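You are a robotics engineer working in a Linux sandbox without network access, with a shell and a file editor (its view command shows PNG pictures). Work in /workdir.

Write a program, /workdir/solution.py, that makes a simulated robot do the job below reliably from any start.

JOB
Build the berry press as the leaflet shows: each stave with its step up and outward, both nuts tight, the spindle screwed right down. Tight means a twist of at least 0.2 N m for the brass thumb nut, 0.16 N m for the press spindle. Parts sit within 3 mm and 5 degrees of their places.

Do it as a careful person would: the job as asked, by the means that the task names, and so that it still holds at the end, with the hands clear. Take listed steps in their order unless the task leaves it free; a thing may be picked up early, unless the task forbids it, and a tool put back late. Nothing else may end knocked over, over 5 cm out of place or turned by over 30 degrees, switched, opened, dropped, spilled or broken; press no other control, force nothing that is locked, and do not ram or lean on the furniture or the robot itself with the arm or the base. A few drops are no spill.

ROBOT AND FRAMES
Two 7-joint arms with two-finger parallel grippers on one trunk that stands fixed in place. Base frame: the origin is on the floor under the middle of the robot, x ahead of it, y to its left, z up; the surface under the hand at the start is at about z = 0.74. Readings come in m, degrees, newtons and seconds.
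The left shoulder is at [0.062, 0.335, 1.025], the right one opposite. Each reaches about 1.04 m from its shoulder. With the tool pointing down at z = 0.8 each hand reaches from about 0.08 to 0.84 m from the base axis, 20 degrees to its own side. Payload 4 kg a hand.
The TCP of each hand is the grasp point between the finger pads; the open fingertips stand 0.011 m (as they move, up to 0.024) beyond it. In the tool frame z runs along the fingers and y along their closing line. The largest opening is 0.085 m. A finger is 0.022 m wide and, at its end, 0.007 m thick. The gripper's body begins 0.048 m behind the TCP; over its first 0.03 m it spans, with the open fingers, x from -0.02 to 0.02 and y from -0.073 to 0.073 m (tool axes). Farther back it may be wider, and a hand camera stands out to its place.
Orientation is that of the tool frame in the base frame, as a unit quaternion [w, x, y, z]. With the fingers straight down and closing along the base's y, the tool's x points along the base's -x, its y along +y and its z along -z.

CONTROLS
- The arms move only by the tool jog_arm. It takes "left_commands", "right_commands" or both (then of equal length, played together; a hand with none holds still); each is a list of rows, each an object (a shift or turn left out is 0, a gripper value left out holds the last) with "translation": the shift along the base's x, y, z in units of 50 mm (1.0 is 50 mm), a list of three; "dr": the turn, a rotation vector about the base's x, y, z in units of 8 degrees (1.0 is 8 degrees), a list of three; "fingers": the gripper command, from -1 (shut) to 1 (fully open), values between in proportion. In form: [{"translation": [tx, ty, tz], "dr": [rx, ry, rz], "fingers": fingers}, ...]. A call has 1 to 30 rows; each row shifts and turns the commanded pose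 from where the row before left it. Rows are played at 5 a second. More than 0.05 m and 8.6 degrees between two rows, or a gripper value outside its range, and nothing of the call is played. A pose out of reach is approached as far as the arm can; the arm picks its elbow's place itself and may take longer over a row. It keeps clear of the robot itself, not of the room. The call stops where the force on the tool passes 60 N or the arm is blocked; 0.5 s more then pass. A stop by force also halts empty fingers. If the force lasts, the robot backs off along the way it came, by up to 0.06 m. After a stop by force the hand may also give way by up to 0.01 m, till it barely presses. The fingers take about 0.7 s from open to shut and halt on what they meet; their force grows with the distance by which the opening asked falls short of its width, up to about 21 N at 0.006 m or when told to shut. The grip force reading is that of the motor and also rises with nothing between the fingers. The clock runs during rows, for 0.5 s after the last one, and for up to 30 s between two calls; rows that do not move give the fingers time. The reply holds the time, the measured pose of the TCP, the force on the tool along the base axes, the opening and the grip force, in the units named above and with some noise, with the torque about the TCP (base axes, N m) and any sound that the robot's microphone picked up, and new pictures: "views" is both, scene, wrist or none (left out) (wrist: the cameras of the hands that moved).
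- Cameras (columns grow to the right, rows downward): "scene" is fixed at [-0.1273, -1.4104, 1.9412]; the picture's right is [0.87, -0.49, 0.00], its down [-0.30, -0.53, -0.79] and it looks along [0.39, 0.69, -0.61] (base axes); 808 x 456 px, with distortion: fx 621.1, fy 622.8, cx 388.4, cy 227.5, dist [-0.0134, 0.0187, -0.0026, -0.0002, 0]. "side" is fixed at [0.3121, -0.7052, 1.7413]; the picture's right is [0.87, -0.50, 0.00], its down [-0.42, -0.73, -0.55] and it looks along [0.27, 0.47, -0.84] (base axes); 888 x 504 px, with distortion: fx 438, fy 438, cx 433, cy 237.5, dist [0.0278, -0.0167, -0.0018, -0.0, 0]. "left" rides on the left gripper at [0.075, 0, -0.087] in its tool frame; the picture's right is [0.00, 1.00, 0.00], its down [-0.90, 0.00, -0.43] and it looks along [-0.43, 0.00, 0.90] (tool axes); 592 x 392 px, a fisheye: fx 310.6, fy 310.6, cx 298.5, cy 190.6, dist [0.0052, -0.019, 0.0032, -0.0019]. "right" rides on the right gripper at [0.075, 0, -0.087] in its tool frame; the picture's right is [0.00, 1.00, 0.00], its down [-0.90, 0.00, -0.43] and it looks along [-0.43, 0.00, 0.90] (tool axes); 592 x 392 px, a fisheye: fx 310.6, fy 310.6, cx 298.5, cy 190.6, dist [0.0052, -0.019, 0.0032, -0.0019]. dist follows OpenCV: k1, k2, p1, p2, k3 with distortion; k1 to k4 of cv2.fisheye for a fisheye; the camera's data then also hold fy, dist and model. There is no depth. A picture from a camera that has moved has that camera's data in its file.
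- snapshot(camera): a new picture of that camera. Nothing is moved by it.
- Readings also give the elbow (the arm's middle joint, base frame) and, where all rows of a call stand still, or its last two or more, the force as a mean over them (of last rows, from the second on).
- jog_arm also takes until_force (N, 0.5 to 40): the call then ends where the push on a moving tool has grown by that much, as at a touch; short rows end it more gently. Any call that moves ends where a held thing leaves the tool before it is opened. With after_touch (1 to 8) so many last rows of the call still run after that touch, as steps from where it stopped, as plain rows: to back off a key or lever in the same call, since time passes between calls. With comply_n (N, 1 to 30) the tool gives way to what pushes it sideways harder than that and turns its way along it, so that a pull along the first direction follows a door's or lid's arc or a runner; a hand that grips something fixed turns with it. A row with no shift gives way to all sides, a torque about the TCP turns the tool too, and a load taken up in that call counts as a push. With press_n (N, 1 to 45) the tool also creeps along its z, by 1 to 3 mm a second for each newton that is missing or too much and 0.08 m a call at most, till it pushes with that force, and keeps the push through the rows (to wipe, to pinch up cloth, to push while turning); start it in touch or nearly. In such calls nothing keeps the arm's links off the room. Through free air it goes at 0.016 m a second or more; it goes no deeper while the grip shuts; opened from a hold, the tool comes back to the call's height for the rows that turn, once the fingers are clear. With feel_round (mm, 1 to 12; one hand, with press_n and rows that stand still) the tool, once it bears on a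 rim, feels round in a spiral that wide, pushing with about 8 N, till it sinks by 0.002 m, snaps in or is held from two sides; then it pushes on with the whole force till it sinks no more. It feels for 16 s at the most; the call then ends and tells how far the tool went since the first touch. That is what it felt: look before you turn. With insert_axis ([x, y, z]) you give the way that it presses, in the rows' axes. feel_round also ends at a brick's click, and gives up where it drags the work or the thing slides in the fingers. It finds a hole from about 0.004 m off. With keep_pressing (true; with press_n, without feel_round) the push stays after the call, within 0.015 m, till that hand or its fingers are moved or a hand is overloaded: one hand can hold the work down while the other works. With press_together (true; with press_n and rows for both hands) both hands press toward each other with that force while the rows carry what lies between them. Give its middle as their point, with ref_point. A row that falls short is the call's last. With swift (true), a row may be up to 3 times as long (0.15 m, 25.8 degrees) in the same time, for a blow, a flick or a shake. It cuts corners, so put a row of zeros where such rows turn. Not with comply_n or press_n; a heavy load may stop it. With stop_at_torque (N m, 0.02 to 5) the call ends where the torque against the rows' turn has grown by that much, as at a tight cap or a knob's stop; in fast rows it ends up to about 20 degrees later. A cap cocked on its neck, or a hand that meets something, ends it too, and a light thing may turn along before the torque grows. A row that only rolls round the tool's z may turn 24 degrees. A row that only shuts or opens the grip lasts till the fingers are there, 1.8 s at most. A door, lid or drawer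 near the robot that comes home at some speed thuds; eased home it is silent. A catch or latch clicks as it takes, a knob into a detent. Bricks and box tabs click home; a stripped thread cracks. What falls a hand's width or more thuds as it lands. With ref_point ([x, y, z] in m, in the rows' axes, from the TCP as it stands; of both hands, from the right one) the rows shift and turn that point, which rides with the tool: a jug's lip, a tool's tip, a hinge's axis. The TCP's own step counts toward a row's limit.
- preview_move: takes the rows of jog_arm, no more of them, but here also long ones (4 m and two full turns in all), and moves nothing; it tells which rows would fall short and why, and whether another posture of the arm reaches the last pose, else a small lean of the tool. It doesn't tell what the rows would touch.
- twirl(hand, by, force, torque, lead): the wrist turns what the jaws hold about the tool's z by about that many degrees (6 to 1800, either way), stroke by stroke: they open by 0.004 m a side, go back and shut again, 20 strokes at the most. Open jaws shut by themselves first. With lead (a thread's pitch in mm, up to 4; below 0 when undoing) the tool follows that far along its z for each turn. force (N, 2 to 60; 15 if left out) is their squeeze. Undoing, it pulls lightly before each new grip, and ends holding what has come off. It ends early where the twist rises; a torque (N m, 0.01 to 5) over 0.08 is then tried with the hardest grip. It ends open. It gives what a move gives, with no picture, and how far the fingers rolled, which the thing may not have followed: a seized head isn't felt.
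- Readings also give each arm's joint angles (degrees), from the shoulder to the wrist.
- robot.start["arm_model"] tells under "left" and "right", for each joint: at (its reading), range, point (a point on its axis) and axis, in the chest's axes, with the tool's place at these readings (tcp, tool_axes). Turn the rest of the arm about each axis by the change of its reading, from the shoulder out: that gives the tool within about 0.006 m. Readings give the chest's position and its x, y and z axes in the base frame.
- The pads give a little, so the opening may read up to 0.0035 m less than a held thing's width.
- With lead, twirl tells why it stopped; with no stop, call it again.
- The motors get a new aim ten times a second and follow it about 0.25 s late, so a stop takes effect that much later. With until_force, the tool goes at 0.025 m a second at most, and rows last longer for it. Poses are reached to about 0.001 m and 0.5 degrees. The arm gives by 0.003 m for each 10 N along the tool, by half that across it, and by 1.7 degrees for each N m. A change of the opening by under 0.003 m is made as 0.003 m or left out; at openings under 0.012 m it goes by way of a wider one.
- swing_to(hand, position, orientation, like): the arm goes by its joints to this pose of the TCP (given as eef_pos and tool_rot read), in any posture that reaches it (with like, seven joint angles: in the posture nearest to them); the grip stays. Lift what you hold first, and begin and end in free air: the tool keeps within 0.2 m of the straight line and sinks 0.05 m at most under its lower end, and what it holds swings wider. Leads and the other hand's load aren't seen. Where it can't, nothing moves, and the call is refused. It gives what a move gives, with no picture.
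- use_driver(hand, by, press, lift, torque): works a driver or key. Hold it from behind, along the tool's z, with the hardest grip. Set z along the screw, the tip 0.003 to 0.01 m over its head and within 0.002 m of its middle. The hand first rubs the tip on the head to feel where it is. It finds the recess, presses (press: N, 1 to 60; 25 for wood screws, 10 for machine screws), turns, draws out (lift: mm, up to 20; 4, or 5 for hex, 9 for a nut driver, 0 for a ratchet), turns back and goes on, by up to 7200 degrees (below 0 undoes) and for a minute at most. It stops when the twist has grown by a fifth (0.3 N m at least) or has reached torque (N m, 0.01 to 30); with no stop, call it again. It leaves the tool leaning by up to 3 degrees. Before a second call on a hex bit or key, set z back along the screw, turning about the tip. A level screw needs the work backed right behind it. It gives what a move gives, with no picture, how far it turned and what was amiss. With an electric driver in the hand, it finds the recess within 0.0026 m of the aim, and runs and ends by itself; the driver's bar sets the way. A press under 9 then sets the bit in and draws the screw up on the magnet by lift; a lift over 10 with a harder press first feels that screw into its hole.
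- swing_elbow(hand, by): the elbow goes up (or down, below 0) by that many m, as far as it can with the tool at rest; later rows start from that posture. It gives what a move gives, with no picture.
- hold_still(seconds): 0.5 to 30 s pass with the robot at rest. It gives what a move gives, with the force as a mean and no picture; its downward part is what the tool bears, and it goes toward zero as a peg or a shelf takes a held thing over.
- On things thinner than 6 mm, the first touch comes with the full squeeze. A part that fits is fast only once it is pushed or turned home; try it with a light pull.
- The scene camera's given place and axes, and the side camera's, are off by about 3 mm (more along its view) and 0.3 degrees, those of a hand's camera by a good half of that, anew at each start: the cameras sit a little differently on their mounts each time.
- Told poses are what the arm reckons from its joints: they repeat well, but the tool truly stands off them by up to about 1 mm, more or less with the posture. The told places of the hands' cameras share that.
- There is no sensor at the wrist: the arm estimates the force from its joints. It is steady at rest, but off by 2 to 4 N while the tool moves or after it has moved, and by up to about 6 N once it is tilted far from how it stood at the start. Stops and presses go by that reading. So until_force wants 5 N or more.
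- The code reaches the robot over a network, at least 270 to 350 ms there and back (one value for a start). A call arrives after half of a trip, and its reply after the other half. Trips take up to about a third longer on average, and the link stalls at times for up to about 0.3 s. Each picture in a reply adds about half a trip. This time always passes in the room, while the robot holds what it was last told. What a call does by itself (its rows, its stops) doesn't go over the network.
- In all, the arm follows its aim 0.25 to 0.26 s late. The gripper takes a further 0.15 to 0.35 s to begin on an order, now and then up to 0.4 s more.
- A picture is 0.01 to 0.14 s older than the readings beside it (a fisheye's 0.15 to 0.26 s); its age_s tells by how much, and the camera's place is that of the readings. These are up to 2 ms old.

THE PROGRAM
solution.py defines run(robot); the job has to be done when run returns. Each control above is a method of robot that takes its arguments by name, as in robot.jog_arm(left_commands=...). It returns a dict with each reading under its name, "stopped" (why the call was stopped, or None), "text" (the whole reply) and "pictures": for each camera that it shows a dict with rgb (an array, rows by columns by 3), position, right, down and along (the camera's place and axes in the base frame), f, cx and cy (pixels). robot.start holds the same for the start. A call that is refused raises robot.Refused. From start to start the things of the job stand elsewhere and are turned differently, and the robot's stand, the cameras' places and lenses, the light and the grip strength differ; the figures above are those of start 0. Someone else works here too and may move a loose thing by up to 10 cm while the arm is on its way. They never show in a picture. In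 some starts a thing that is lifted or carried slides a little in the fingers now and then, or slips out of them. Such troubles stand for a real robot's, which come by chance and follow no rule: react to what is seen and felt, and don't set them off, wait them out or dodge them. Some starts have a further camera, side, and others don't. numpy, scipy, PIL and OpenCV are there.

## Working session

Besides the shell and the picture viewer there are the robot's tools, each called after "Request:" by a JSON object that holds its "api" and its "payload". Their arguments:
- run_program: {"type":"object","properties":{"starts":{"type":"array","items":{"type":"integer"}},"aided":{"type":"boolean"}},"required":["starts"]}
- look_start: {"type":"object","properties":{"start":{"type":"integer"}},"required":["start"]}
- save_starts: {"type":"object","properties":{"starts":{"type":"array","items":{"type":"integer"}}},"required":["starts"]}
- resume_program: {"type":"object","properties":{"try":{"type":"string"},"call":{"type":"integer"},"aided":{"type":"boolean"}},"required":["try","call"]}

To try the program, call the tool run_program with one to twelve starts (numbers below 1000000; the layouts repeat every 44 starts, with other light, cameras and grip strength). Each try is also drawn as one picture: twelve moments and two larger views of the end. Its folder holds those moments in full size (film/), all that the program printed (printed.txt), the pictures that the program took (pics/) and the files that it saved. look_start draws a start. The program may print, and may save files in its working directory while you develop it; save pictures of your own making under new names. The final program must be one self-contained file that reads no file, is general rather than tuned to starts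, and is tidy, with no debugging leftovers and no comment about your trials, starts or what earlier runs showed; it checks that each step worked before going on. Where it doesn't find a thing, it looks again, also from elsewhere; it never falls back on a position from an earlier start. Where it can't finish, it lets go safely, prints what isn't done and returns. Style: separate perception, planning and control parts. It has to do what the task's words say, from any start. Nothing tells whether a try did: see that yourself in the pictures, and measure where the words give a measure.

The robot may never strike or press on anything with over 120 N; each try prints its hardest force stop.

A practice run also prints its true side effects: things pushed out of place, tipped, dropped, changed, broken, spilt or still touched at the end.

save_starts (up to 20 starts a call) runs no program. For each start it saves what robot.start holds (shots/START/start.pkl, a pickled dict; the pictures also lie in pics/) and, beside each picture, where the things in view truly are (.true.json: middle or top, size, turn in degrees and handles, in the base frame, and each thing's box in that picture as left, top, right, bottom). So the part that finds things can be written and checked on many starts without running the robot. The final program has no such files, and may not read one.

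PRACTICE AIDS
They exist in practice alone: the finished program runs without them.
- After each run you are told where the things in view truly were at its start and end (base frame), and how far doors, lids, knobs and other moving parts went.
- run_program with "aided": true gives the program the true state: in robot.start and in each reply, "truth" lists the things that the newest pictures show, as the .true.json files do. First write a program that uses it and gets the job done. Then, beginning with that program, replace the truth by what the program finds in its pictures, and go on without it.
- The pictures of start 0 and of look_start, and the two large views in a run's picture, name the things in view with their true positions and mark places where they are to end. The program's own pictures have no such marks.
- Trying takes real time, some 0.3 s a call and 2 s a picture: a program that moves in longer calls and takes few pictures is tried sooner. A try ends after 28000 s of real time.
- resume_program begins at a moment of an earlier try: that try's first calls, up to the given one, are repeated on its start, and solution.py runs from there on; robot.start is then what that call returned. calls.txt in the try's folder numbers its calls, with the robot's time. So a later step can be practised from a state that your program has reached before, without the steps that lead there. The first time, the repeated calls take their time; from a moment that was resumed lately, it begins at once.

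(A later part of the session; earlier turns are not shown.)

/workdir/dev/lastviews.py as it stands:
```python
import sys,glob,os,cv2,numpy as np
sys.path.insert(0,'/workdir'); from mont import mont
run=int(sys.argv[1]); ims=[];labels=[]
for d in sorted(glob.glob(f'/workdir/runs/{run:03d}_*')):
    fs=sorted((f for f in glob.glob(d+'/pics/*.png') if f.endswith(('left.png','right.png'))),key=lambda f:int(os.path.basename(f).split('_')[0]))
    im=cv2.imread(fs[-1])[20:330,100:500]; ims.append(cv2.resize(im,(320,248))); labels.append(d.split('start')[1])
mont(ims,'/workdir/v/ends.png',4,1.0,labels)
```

View /workdir/v/ends.png

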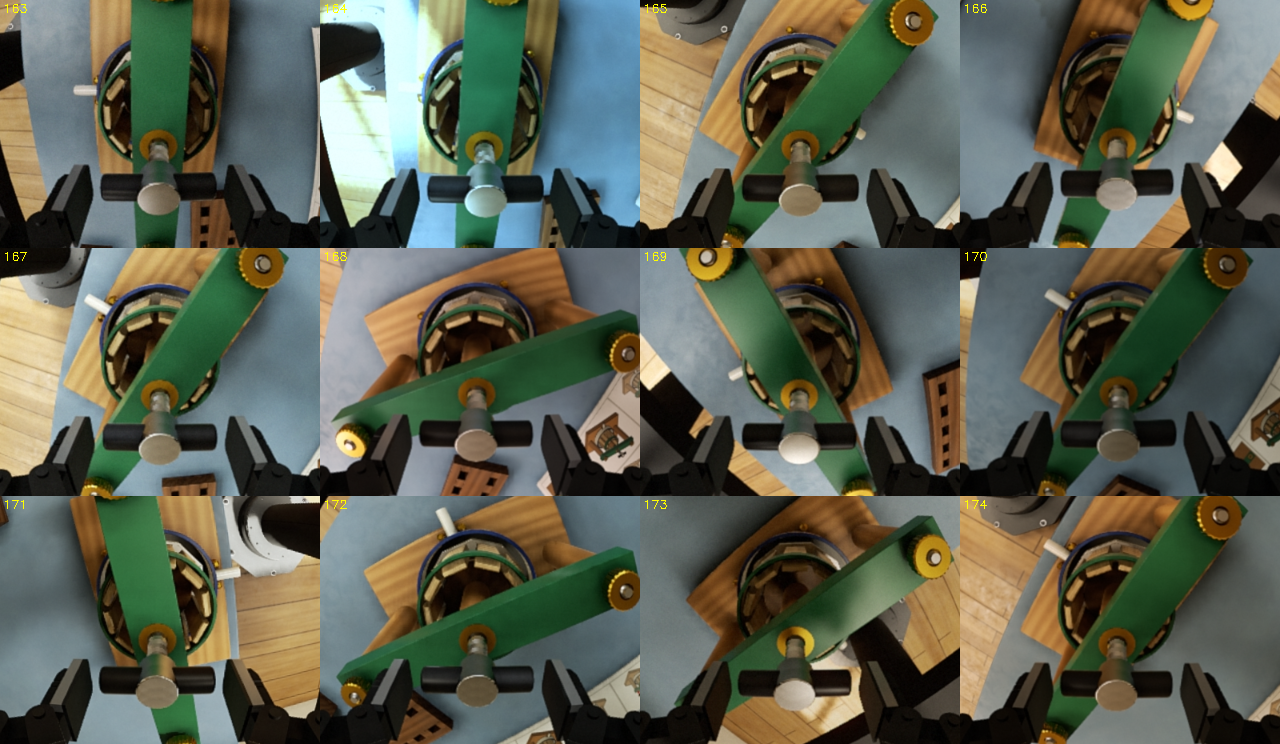

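Request:
{"api": "run_program", "payload": {"starts": [175,176,177,178,179,180,181,182,183,184,185,186]}}

```text
start 175: the program ran to its end; ended at 2190 s after 924 calls; force stops 0; side effects: none; picture: runs/081_start175/film.png
truly, at the start (base frame, m): press base middle [0.623, -0.1, 0.836], turned -90.0 degrees; juice pan middle [0.661, 0.118, 0.755], turned -93.0 degrees; basket stave middle [0.694, -0.315, 0.792], turned -100.0 degrees; basket stave middle [0.686, -0.356, 0.792], turned -100.0 degrees; basket stave middle [0.678, -0.398, 0.792], turned -100.0 degrees; basket stave middle [0.671, -0.439, 0.792], turned -100.0 degrees; basket stave middle [0.663, -0.48, 0.792], turned -100.0 degrees; basket stave middle [0.745, -0.325, 0.792], turned -100.0 degrees; basket stave middle [0.737, -0.366, 0.792], turned -100.0 degrees; basket stave middle [0.73, -0.407, 0.792], turned -100.0 degrees; basket stave middle [0.722, -0.448, 0.792], turned -100.0 degrees; basket stave middle [0.714, -0.49, 0.792], turned -100.0 degrees; green hoop middle [0.658, 0.269, 0.748], turned 95.0 degrees; press stamp middle [0.51, 0.147, 0.788], turned -66.0 degrees; press post middle [0.64, 0.409, 0.802], turned -137.0 degrees; press post middle [0.46, 0.288, 0.802], turned 139.0 degrees
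truly, at the end (base frame, m): press base middle [0.481, -0.04, 0.836], turned -90.0 degrees; juice pan middle [0.464, -0.039, 0.783], turned -90.0 degrees; basket stave middle [0.494, 0.002, 0.819], turned 162.0 degrees; basket stave middle [0.516, -0.013, 0.819], turned 126.0 degrees; basket stave middle [0.524, -0.039, 0.819], turned 90.0 degrees; basket stave middle [0.494, -0.081, 0.819], turned 18.0 degrees; basket stave middle [0.516, -0.065, 0.819], turned 54.0 degrees; basket stave middle [0.466, -0.081, 0.819], turned -18.0 degrees; basket stave middle [0.445, -0.065, 0.819], turned -54.0 degrees; basket stave middle [0.436, -0.039, 0.819], turned -89.0 degrees; basket stave middle [0.467, 0.003, 0.819], turned -161.0 degrees; basket stave middle [0.444, -0.013, 0.819], turned -126.0 degrees; green hoop middle [0.48, -0.039, 0.855], turned 64.0 degrees; press stamp middle [0.481, -0.04, 0.838], turned -64.0 degrees; press post middle [0.481, 0.06, 0.83], turned -176.0 degrees; press post middle [0.481, -0.14, 0.83], turned 52.0 degrees
The press is built.

start 176: the program ran to its end; ended at 2337 s after 974 calls; force stops 0; side effects: none; picture: runs/081_start176/film.png
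truly, at the start (base frame, m): press base middle [0.694, -0.103, 0.836], turned -90.0 degrees; juice pan middle [0.614, 0.151, 0.755], turned -87.0 degrees; basket stave middle [0.602, -0.279, 0.792], turned -90.0 degrees; basket stave middle [0.602, -0.321, 0.792], turned -90.0 degrees; basket stave middle [0.602, -0.363, 0.792], turned -90.0 degrees; basket stave middle [0.602, -0.405, 0.792], turned -90.0 degrees; basket stave middle [0.602, -0.447, 0.792], turned -90.0 degrees; basket stave middle [0.654, -0.279, 0.792], turned -90.0 degrees; basket stave middle [0.654, -0.321, 0.792], turned -90.0 degrees; basket stave middle [0.654, -0.363, 0.792], turned -90.0 degrees; basket stave middle [0.654, -0.405, 0.792], turned -90.0 degrees; basket stave middle [0.654, -0.447, 0.792], turned -90.0 degrees; green hoop middle [0.887, 0.249, 0.748], turned -174.0 degrees; press stamp middle [0.466, 0.092, 0.788], turned 159.0 degrees; press post middle [0.462, -0.045, 0.802], turned -164.0 degrees; press post middle [0.452, 0.262, 0.802], turned 46.0 degrees
truly, at the end (base frame, m): press base middle [0.481, -0.041, 0.836], turned -90.0 degrees; juice pan middle [0.465, -0.041, 0.783], turned -89.0 degrees; basket stave middle [0.525, -0.041, 0.819], turned 91.0 degrees; basket stave middle [0.495, -0.082, 0.819], turned 19.0 degrees; basket stave middle [0.517, -0.066, 0.819], turned 55.0 degrees; basket stave middle [0.516, -0.015, 0.819], turned 127.0 degrees; basket stave middle [0.495, 0.001, 0.819], turned 163.0 degrees; basket stave middle [0.437, -0.041, 0.819], turned -89.0 degrees; basket stave middle [0.468, 0.001, 0.819], turned -161.0 degrees; basket stave middle [0.445, -0.015, 0.819], turned -125.0 degrees; basket stave middle [0.446, -0.067, 0.819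], turned -53.0 degrees; basket stave middle [0.468, -0.083, 0.819], turned -18.0 degrees; green hoop middle [0.482, -0.04, 0.855], turned -135.0 degrees; press stamp middle [0.481, -0.041, 0.838], turned 162.0 degrees; press post middle [0.481, 0.059, 0.83], turned 160.0 degrees; press post middle [0.482, -0.141, 0.83], turned -36.0 degrees
The press is built.

start 177: the program ran to its end; ended at 2259 s after 919 calls; force stops 0; side effects: none; picture: runs/081_start177/film.png
truly, at the start (base frame, m): press base middle [0.6, 0.014, 0.836], turned -91.0 degrees; juice pan middle [0.574, 0.225, 0.755], turned -90.0 degrees; basket stave middle [0.558, -0.251, 0.792], turned -90.0 degrees; basket stave middle [0.558, -0.293, 0.792], turned -90.0 degrees; basket stave middle [0.558, -0.335, 0.792], turned -90.0 degrees; basket stave middle [0.558, -0.377, 0.792], turned -90.0 degrees; basket stave middle [0.557, -0.419, 0.792], turned -90.0 degrees; basket stave middle [0.61, -0.251, 0.792], turned -90.0 degrees; basket stave middle [0.61, -0.293, 0.792], turned -90.0 degrees; basket stave middle [0.61, -0.335, 0.792], turned -90.0 degrees; basket stave middle [0.61, -0.377, 0.792], turned -90.0 degrees; basket stave middle [0.609, -0.419, 0.792], turned -90.0 degrees; green hoop middle [0.561, 0.377, 0.748], turned -157.0 degrees; press stamp middle [0.429, 0.306, 0.788], turned -1.0 degrees; press post middle [0.338, 0.405, 0.802], turned -90.0 degrees; press post middle [0.382, 0.177, 0.802], turned -108.0 degrees
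truly, at the end (base frame, m): press base middle [0.472, 0.0, 0.836], turned -91.0 degrees; juice pan middle [0.456, 0.0, 0.783], turned -91.0 degrees; basket stave middle [0.508, 0.025, 0.819], turned 125.0 degrees; basket stave middle [0.507, -0.026, 0.819], turned 53.0 degrees; basket stave middle [0.485, -0.042, 0.819], turned 17.0 degrees; basket stave middle [0.516, -0.001, 0.819], turned 89.0 degrees; basket stave middle [0.487, 0.042, 0.819], turned 161.0 degrees; basket stave middle [0.436, -0.025, 0.819], turned -55.0 degrees; basket stave middle [0.437, 0.027, 0.819], turned -127.0 degrees; basket stave middle [0.459, 0.042, 0.819], turned -163.0 degrees; basket stave middle [0.428, 0.001, 0.819], turned -91.0 degrees; basket stave middle [0.458, -0.041, 0.819], turned -19.0 degrees; green hoop middle [0.472, 0.0, 0.855], turned 177.0 degrees; press stamp middle [0.472, 0.0, 0.838], turned -34.0 degrees; press post middle [0.471, -0.1, 0.83], turned -162.0 degrees; press post middle [0.474, 0.1, 0.83], turned -107.0 degrees
Trouble: the right hand stopped in row 5 (right hand): the held thing left the tool; the commanded pose is now the measured one.
The press is built.

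start 178: the program ran to its end; ended at 2210 s after 921 calls; force stops 0; side effects: none; picture: runs/081_start178/film.png
truly, at the start (base frame, m): press base middle [0.616, 0.006, 0.836], turned -95.0 degrees; juice pan middle [0.658, 0.254, 0.755], turned -78.0 degrees; basket stave middle [0.571, -0.18, 0.792], turned -88.0 degrees; basket stave middle [0.573, -0.222, 0.792], turned -88.0 degrees; basket stave middle [0.575, -0.264, 0.792], turned -88.0 degrees; basket stave middle [0.577, -0.306, 0.792], turned -88.0 degrees; basket stave middle [0.578, -0.348, 0.792], turned -88.0 degrees; basket stave middle [0.623, -0.178, 0.792], turned -88.0 degrees; basket stave middle [0.625, -0.22, 0.792], turned -88.0 degrees; basket stave middle [0.627, -0.262, 0.792], turned -88.0 degrees; basket stave middle [0.629, -0.304, 0.792], turned -88.0 degrees; basket stave middle [0.63, -0.346, 0.792], turned -88.0 degrees; green hoop middle [0.7, 0.45, 0.748], turned -144.0 degrees; press stamp middle [0.45, 0.349, 0.788], turned -135.0 degrees; press post middle [0.452, 0.49, 0.802], turned 146.0 degrees; press post middle [0.598, 0.475, 0.802], turned -95.0 degrees
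truly, at the end (base frame, m): press base middle [0.453, 0.041, 0.836], turned -80.0 degrees; juice pan middle [0.438, 0.038, 0.783], turned -80.0 degrees; basket stave middle [0.46, 0.085, 0.819], turned 172.0 degrees; basket stave middle [0.484, 0.073, 0.819], turned 136.0 degrees; basket stave middle [0.497, 0.049, 0.819], turned 100.0 degrees; basket stave middle [0.474, 0.003, 0.819], turned 28.0 degrees; basket stave middle [0.493, 0.022, 0.819], turned 64.0 degrees; basket stave middle [0.447, -0.002, 0.819], turned -8.0 degrees; basket stave middle [0.422, 0.01, 0.819], turned -44.0 degrees; basket stave middle [0.41, 0.034, 0.819], turned -81.0 degrees; basket stave middle [0.433, 0.08, 0.819], turned -152.0 degrees; basket stave middle [0.414, 0.061, 0.819], turned -116.0 degrees; green hoop middle [0.453, 0.041, 0.855], turned 166.0 degrees; press stamp middle [0.452, 0.042, 0.838], turned 169.0 degrees; press post middle [0.469, -0.058, 0.83], turned 63.0 degrees; press post middle [0.436, 0.14, 0.83], turned -121.0 degrees
Trouble: the spindle is not seen in the fingers.
The press is built.

start 179: the program ran to its end; ended at 2202 s after 919 calls; force stops 0; side effects: none; picture: runs/081_start179/film.png
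truly, at the start (base frame, m): press base middle [0.681, -0.037, 0.836], turned -89.0 degrees; juice pan middle [0.691, 0.207, 0.755], turned -94.0 degrees; basket stave middle [0.727, -0.24, 0.792], turned -120.0 degrees; basket stave middle [0.705, -0.276, 0.792], turned -120.0 degrees; basket stave middle [0.684, -0.313, 0.792], turned -120.0 degrees; basket stave middle [0.663, -0.349, 0.792], turned -120.0 degrees; basket stave middle [0.642, -0.385, 0.792], turned -120.0 degrees; basket stave middle [0.772, -0.267, 0.792], turned -120.0 degrees; basket stave middle [0.75, -0.303, 0.792], turned -120.0 degrees; basket stave middle [0.729, -0.339, 0.792], turned -120.0 degrees; basket stave middle [0.708, -0.375, 0.792], turned -120.0 degrees; basket stave middle [0.686, -0.411, 0.792], turned -120.0 degrees; green hoop middle [0.738, 0.393, 0.748], turned -81.0 degrees; press stamp middle [0.455, 0.146, 0.788], turned 3.0 degrees; press post middle [0.499, 0.349, 0.802], turned 20.0 degrees; press post middle [0.563, 0.166, 0.802], turned 78.0 degrees
truly, at the end (base frame, m): press base middle [0.48, 0.0, 0.836], turned -89.0 degrees; juice pan middle [0.464, 0.001, 0.783], turned -90.0 degrees; basket stave middle [0.436, 0.0, 0.819], turned -89.0 degrees; basket stave middle [0.493, 0.043, 0.819], turned 162.0 degrees; basket stave middle [0.524, 0.002, 0.819], turned 91.0 degrees; basket stave middle [0.516, -0.024, 0.819], turned 54.0 degrees; basket stave middle [0.494, -0.041, 0.819], turned 18.0 degrees; basket stave middle [0.467, -0.041, 0.819], turned -17.0 degrees; basket stave middle [0.444, -0.025, 0.819], turned -53.0 degrees; basket stave middle [0.444, 0.027, 0.819], turned -126.0 degrees; basket stave middle [0.466, 0.043, 0.819], turned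 -162.0 degrees; basket stave middle [0.515, 0.027, 0.819], turned 126.0 degrees; green hoop middle [0.48, 0.001, 0.855], turned -81.0 degrees; press stamp middle [0.479, 0.001, 0.838], turned -28.0 degrees; press post middle [0.48, -0.1, 0.83], turned -82.0 degrees; press post middle [0.479, 0.101, 0.83], turned 82.0 degrees
The press is built.

start 180: the program ran to its end; ended at 2226 s after 884 calls; force stops 0; side effects: none; picture: runs/081_start180/film.png
truly, at the start (base frame, m): press base middle [0.571, -0.156, 0.836], turned -6.0 degrees; juice pan middle [0.595, 0.103, 0.755], turned -142.0 degrees; basket stave middle [0.566, -0.338, 0.792], turned -83.0 degrees; basket stave middle [0.571, -0.38, 0.792], turned -83.0 degrees; basket stave middle [0.577, -0.421, 0.792], turned -83.0 degrees; basket stave middle [0.582, -0.463, 0.792], turned -83.0 degrees; basket stave middle [0.588, -0.504, 0.792], turned -83.0 degrees; basket stave middle [0.618, -0.331, 0.792], turned -83.0 degrees; basket stave middle [0.623, -0.373, 0.792], turned -83.0 degrees; basket stave middle [0.628, -0.414, 0.792], turned -83.0 degrees; basket stave middle [0.634, -0.456, 0.792], turned -83.0 degrees; basket stave middle [0.639, -0.498, 0.792], turned -83.0 degrees; green hoop middle [0.534, 0.313, 0.748], turned 41.0 degrees; press stamp middle [0.367, 0.056, 0.788], turned 119.0 degrees; press post middle [0.356, 0.211, 0.802], turned 100.0 degrees; press post middle [0.397, 0.272, 0.802], turned -153.0 degrees
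truly, at the end (base frame, m): press base middle [0.44, -0.08, 0.836], turned 23.0 degrees; juice pan middle [0.447, -0.095, 0.783], turned 23.0 degrees; basket stave middle [0.474, -0.051, 0.819], turned 130.0 degrees; basket stave middle [0.451, -0.038, 0.819], turned 167.0 degrees; basket stave middle [0.424, -0.04, 0.819], turned -157.0 degrees; basket stave middle [0.403, -0.057, 0.819], turned -121.0 degrees; basket stave middle [0.397, -0.083, 0.819], turned -85.0 degrees; basket stave middle [0.408, -0.109, 0.819], turned -49.0 degrees; basket stave middle [0.431, -0.123, 0.819], turned -13.0 degrees; basket stave middle [0.458, -0.121, 0.819], turned 24.0 degrees; basket stave middle [0.479, -0.103, 0.819], turned 59.0 degrees; basket stave middle [0.485, -0.076, 0.819], turned 94.0 degrees; green hoop middle [0.44, -0.079, 0.855], turned 9.0 degrees; press stamp middle [0.44, -0.08, 0.838], turned 113.0 degrees; press post middle [0.532, -0.04, 0.83], turned 152.0 degrees; press post middle [0.348, -0.119, 0.83], turned 43.0 degrees
The press is built.

start 181: the program ran to its end; ended at 2225 s after 933 calls; force stops 0; side effects: none; picture: runs/081_start181/film.png
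truly, at the start (base frame, m): press base middle [0.575, 0.033, 0.836], turned -92.0 degrees; juice pan middle [0.543, 0.298, 0.755], turned -95.0 degrees; basket stave middle [0.564, -0.144, 0.792], turned -96.0 degrees; basket stave middle [0.559, -0.186, 0.792], turned -96.0 degrees; basket stave middle [0.555, -0.227, 0.792], turned -96.0 degrees; basket stave middle [0.55, -0.269, 0.792], turned -96.0 degrees; basket stave middle [0.546, -0.311, 0.792], turned -96.0 degrees; basket stave middle [0.616, -0.15, 0.792], turned -96.0 degrees; basket stave middle [0.611, -0.191, 0.792], turned -96.0 degrees; basket stave middle [0.607, -0.233, 0.792], turned -96.0 degrees; basket stave middle [0.602, -0.275, 0.792], turned -96.0 degrees; basket stave middle [0.598, -0.317, 0.792], turned -96.0 degrees; green hoop middle [0.598, 0.473, 0.748], turned 63.0 degrees; press stamp middle [0.378, 0.372, 0.788], turned -66.0 degrees; press post middle [0.424, 0.213, 0.802], turned -5.0 degrees; press post middle [0.414, 0.455, 0.802], turned 87.0 degrees
truly, at the end (base frame, m): press base middle [0.421, 0.041, 0.836], turned -92.0 degrees; juice pan middle [0.404, 0.041, 0.783], turned -92.0 degrees; basket stave middle [0.435, 0.081, 0.819], turned 160.0 degrees; basket stave middle [0.456, 0.065, 0.819], turned 124.0 degrees; basket stave middle [0.464, 0.039, 0.819], turned 88.0 degrees; basket stave middle [0.455, 0.014, 0.819], turned 52.0 degrees; basket stave middle [0.432, -0.002, 0.819], turned 16.0 degrees; basket stave middle [0.405, -0.001, 0.819], turned -21.0 degrees; basket stave middle [0.384, 0.016, 0.819], turned -56.0 degrees; basket stave middle [0.376, 0.043, 0.819], turned -92.0 degrees; basket stave middle [0.386, 0.068, 0.819], turned -127.0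 degrees; basket stave middle [0.408, 0.083, 0.819], turned -165.0 degrees; green hoop middle [0.421, 0.041, 0.855], turned 5.0 degrees; press stamp middle [0.42, 0.041, 0.838], turned -93.0 degrees; press post middle [0.426, 0.141, 0.83], turned -10.0 degrees; press post middle [0.417, -0.059, 0.83], turned 4.0 degrees
Trouble: the left hand stopped in row 6 (left hand): the held thing left the tool; the commanded pose is now the measured one.
The press is built.

start 182: the program ran to its end; ended at 2316 s after 948 calls; force stops 0; side effects: none; picture: runs/081_start182/film.png
truly, at the start (base frame, m): press base middle [0.601, -0.04, 0.836], turned -85.0 degrees; juice pan middle [0.619, 0.194, 0.755], turned -85.0 degrees; basket stave middle [0.589, -0.281, 0.792], turned -101.0 degrees; basket stave middle [0.581, -0.322, 0.792], turned -101.0 degrees; basket stave middle [0.573, -0.363, 0.792], turned -101.0 degrees; basket stave middle [0.564, -0.404, 0.792], turned -101.0 degrees; basket stave middle [0.556, -0.445, 0.792], turned -101.0 degrees; basket stave middle [0.64, -0.291, 0.792], turned -101.0 degrees; basket stave middle [0.632, -0.332, 0.792], turned -101.0 degrees; basket stave middle [0.624, -0.373, 0.792], turned -101.0 degrees; basket stave middle [0.615, -0.415, 0.792], turned -101.0 degrees; basket stave middle [0.607, -0.456, 0.792], turned -101.0 degrees; green hoop middle [0.426, 0.401, 0.748], turned 94.0 degrees; press stamp middle [0.361, 0.205, 0.788], turned 84.0 degrees; press post middle [0.449, 0.216, 0.802], turned 70.0 degrees; press post middle [0.604, 0.334, 0.802], turned -33.0 degrees
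truly, at the end (base frame, m): press base middle [0.462, 0.001, 0.836], turned -84.0 degrees; juice pan middle [0.446, 0.0, 0.783], turned -84.0 degrees; basket stave middle [0.471, 0.044, 0.819], turned 168.0 degrees; basket stave middle [0.494, 0.031, 0.819], turned 132.0 degrees; basket stave middle [0.506, 0.006, 0.819], turned 96.0 degrees; basket stave middle [0.5, -0.02, 0.819], turned 60.0 degrees; basket stave middle [0.48, -0.038, 0.819], turned 24.0 degrees; basket stave middle [0.453, -0.042, 0.819], turned -12.0 degrees; basket stave middle [0.429, -0.028, 0.819], turned -48.0 degrees; basket stave middle [0.418, -0.003, 0.819], turned -84.0 degrees; basket stave middle [0.424, 0.024, 0.819], turned -119.0 degrees; basket stave middle [0.444, 0.042, 0.819], turned -156.0 degrees; green hoop middle [0.462, 0.001, 0.855], turned 44.0 degrees; press stamp middle [0.461, 0.002, 0.838], turned 61.0 degrees; press post middle [0.471, -0.098, 0.83], turned 12.0 degrees; press post middle [0.452, 0.101, 0.83], turned -47.0 degrees
Trouble: the pan is not seen where it was.
The press is built.

start 183: the program ran to its end; ended at 2408 s after 1022 calls; force stops 0; side effects: none; picture: runs/081_start183/film.png
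truly, at the start (base frame, m): press base middle [0.701, -0.073, 0.836], turned -94.0 degrees; juice pan middle [0.632, 0.181, 0.755], turned -71.0 degrees; basket stave middle [0.717, -0.275, 0.792], turned -73.0 degrees; basket stave middle [0.729, -0.315, 0.792], turned -73.0 degrees; basket stave middle [0.742, -0.355, 0.792], turned -73.0 degrees; basket stave middle [0.754, -0.395, 0.792], turned -73.0 degrees; basket stave middle [0.767, -0.435, 0.792], turned -73.0 degrees; basket stave middle [0.767, -0.26, 0.792], turned -73.0 degrees; basket stave middle [0.779, -0.3, 0.792], turned -73.0 degrees; basket stave middle [0.792, -0.34, 0.792], turned -73.0 degrees; basket stave middle [0.804, -0.38, 0.792], turned -73.0 degrees; basket stave middle [0.817, -0.42, 0.792], turned -73.0 degrees; green hoop middle [0.776, 0.371, 0.748], turned 33.0 degrees; press stamp middle [0.484, -0.016, 0.788], turned 150.0 degrees; press post middle [0.527, 0.413, 0.802], turned -78.0 degrees; press post middle [0.564, 0.324, 0.802], turned 9.0 degrees
truly, at the end (base frame, m): press base middle [0.531, -0.019, 0.836], turned -94.0 degrees; juice pan middle [0.514, -0.018, 0.783], turned -94.0 degrees; basket stave middle [0.541, -0.062, 0.819], turned 14.0 degrees; basket stave middle [0.564, -0.047, 0.819], turned 50.0 degrees; basket stave middle [0.574, -0.022, 0.819], turned 86.0 degrees; basket stave middle [0.568, 0.004, 0.819], turned 122.0 degrees; basket stave middle [0.52, 0.024, 0.819], turned -166.0 degrees; basket stave middle [0.547, 0.021, 0.819], turned 158.0 degrees; basket stave middle [0.497, 0.009, 0.819], turned -130.0 degrees; basket stave middle [0.486, -0.016, 0.819], turned -94.0 degrees; basket stave middle [0.493, -0.042, 0.819], turned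 -57.0 degrees; basket stave middle [0.514, -0.06, 0.819], turned -22.0 degrees; green hoop middle [0.53, -0.019, 0.855], turned -91.0 degrees; press stamp middle [0.53, -0.019, 0.838], turned 144.0 degrees; press post middle [0.524, -0.12, 0.83], turned -146.0 degrees; press post middle [0.537, 0.08, 0.83], turned -25.0 degrees
The press is built.

start 184: the program ran to its end; ended at 2048 s after 852 calls; force stops 0; side effects: none; picture: runs/081_start184/film.png
truly, at the start (base frame, m): press base middle [0.598, -0.088, 0.836], turned -92.0 degrees; juice pan middle [0.624, 0.125, 0.755], turned -90.0 degrees; basket stave middle [0.61, -0.29, 0.792], turned -96.0 degrees; basket stave middle [0.605, -0.332, 0.792], turned -96.0 degrees; basket stave middle [0.6, -0.373, 0.792], turned -96.0 degrees; basket stave middle [0.595, -0.415, 0.792], turned -96.0 degrees; basket stave middle [0.591, -0.457, 0.792], turned -96.0 degrees; basket stave middle [0.661, -0.296, 0.792], turned -96.0 degrees; basket stave middle [0.657, -0.337, 0.792], turned -96.0 degrees; basket stave middle [0.652, -0.379, 0.792], turned -96.0 degrees; basket stave middle [0.647, -0.421, 0.792], turned -96.0 degrees; basket stave middle [0.642, -0.463, 0.792], turned -96.0 degrees; green hoop middle [0.75, 0.389, 0.748], turned 172.0 degrees; press stamp middle [0.469, 0.189, 0.788], turned -43.0 degrees; press post middle [0.757, 0.159, 0.802], turned 139.0 degrees; press post middle [0.661, 0.281, 0.802], turned -170.0 degrees
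truly, at the end (base frame, m): press base middle [0.431, -0.041, 0.836], turned -92.0 degrees; juice pan middle [0.415, -0.041, 0.783], turned -92.0 degrees; basket stave middle [0.446, 0.0, 0.819], turned 160.0 degrees; basket stave middle [0.475, -0.043, 0.819], turned 88.0 degrees; basket stave middle [0.443, -0.083, 0.819], turned 16.0 degrees; basket stave middle [0.466, -0.068, 0.819], turned 52.0 degrees; basket stave middle [0.467, -0.016, 0.819], turned 123.0 degrees; basket stave middle [0.416, -0.082, 0.819], turned -20.0 degrees; basket stave middle [0.387, -0.04, 0.819], turned -92.0 degrees; basket stave middle [0.419, 0.001, 0.819], turned -164.0 degrees; basket stave middle [0.396, -0.014, 0.819], turned -128.0 degrees; basket stave middle [0.394, -0.066, 0.819], turned -56.0 degrees; green hoop middle [0.43, -0.04, 0.855], turned 77.0 degrees; press stamp middle [0.43, -0.04, 0.838], turned -49.0 degrees; press post middle [0.435, 0.059, 0.83], turned 103.0 degrees; press post middle [0.427, -0.14, 0.83], turned 128.0 degrees
The press is built.

start 185: the program ran to its end; ended at 2136 s after 808 calls; force stops 0; side effects: none; picture: runs/081_start185/film.png
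truly, at the start (base frame, m): press base middle [0.611, -0.021, 0.836], turned -83.0 degrees; juice pan middle [0.62, 0.231, 0.755], turned -75.0 degrees; basket stave middle [0.568, -0.257, 0.792], turned -79.0 degrees; basket stave middle [0.576, -0.298, 0.792], turned -79.0 degrees; basket stave middle [0.584, -0.339, 0.792], turned -79.0 degrees; basket stave middle [0.592, -0.38, 0.792], turned -79.0 degrees; basket stave middle [0.6, -0.422, 0.792], turned -79.0 degrees; basket stave middle [0.62, -0.247, 0.792], turned -79.0 degrees; basket stave middle [0.627, -0.288, 0.792], turned -79.0 degrees; basket stave middle [0.635, -0.329, 0.792], turned -79.0 degrees; basket stave middle [0.643, -0.371, 0.792], turned -79.0 degrees; basket stave middle [0.651, -0.412, 0.792], turned -79.0 degrees; green hoop middle [0.683, 0.439, 0.748], turned -89.0 degrees; press stamp middle [0.402, 0.247, 0.788], turned -169.0 degrees; press post middle [0.433, 0.424, 0.802], turned 176.0 degrees; press post middle [0.38, 0.047, 0.802], turned -30.0 degrees
truly, at the end (base frame, m): press base middle [0.47, 0.06, 0.836], turned -68.0 degrees; juice pan middle [0.455, 0.055, 0.783], turned -68.0 degrees; basket stave middle [0.498, 0.028, 0.819], turned 41.0 degrees; basket stave middle [0.512, 0.051, 0.819], turned 76.0 degrees; basket stave middle [0.51, 0.078, 0.819], turned 112.0 degrees; basket stave middle [0.493, 0.099, 0.819], turned 148.0 degrees; basket stave middle [0.467, 0.105, 0.819], turned -176.0 degrees; basket stave middle [0.442, 0.095, 0.819], turned -140.0 degrees; basket stave middle [0.427, 0.072, 0.819], turned -104.0 degrees; basket stave middle [0.429, 0.045, 0.819], turned -68.0 degrees; basket stave middle [0.447, 0.024, 0.819], turned -32.0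 degrees; basket stave middle [0.473, 0.018, 0.819], turned 4.0 degrees; green hoop middle [0.47, 0.061, 0.855], turned -127.0 degrees; press stamp middle [0.47, 0.062, 0.838], turned -178.0 degrees; press post middle [0.509, -0.032, 0.83], turned 134.0 degrees; press post middle [0.432, 0.153, 0.83], turned -14.0 degrees
The press is built.

start 186: the program ran to its end; ended at 2195 s after 897 calls; force stops 0; side effects: none; picture: runs/081_start186/film.png
truly, at the start (base frame, m): press base middle [0.685, -0.007, 0.836], turned -80.0 degrees; juice pan middle [0.655, 0.214, 0.755], turned -92.0 degrees; basket stave middle [0.602, -0.219, 0.792], turned -81.0 degrees; basket stave middle [0.609, -0.261, 0.792], turned -81.0 degrees; basket stave middle [0.616, -0.302, 0.792], turned -81.0 degrees; basket stave middle [0.622, -0.344, 0.792], turned -81.0 degrees; basket stave middle [0.629, -0.385, 0.792], turned -81.0 degrees; basket stave middle [0.654, -0.211, 0.792], turned -81.0 degrees; basket stave middle [0.66, -0.253, 0.792], turned -81.0 degrees; basket stave middle [0.667, -0.294, 0.792], turned -81.0 degrees; basket stave middle [0.674, -0.336, 0.792], turned -81.0 degrees; basket stave middle [0.68, -0.377, 0.792], turned -81.0 degrees; green hoop middle [0.866, 0.296, 0.748], turned -33.0 degrees; press stamp middle [0.495, 0.245, 0.788], turned -13.0 degrees; press post middle [0.534, 0.327, 0.802], turned -77.0 degrees; press post middle [0.741, 0.335, 0.802], turned 109.0 degrees
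truly, at the end (base frame, m): press base middle [0.5, 0.02, 0.836], turned -80.0 degrees; juice pan middle [0.484, 0.018, 0.783], turned -81.0 degrees; basket stave middle [0.54, 0.001, 0.819], turned 62.0 degrees; basket stave middle [0.52, -0.019, 0.819], turned 27.0 degrees; basket stave middle [0.544, 0.028, 0.819], turned 98.0 degrees; basket stave middle [0.531, 0.052, 0.819], turned 134.0 degrees; basket stave middle [0.508, 0.064, 0.819], turned 171.0 degrees; basket stave middle [0.461, 0.041, 0.819], turned -117.0 degrees; basket stave middle [0.481, 0.06, 0.819], turned -153.0 degrees; basket stave middle [0.457, 0.014, 0.819], turned -81.0 degrees; basket stave middle [0.469, -0.01, 0.819], turned -45.0 degrees; basket stave middle [0.494, -0.023, 0.819], turned -9.0 degrees; green hoop middle [0.5, 0.021, 0.855], turned -48.0 degrees; press stamp middle [0.501, 0.02, 0.838], turned -32.0 degrees; press post middle [0.517, -0.079, 0.83], turned -100.0 degrees; press post middle [0.483, 0.119, 0.83], turned 93.0 degrees
The press is built.
```

```bash
cd /workdir && md5sum solution.py && python3 dev/lastviews.py 81 && ls v/ends.png
```

```text
7d23a5f761a876de7f84cd31d28a3582  solution.py
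v/ends.png
```

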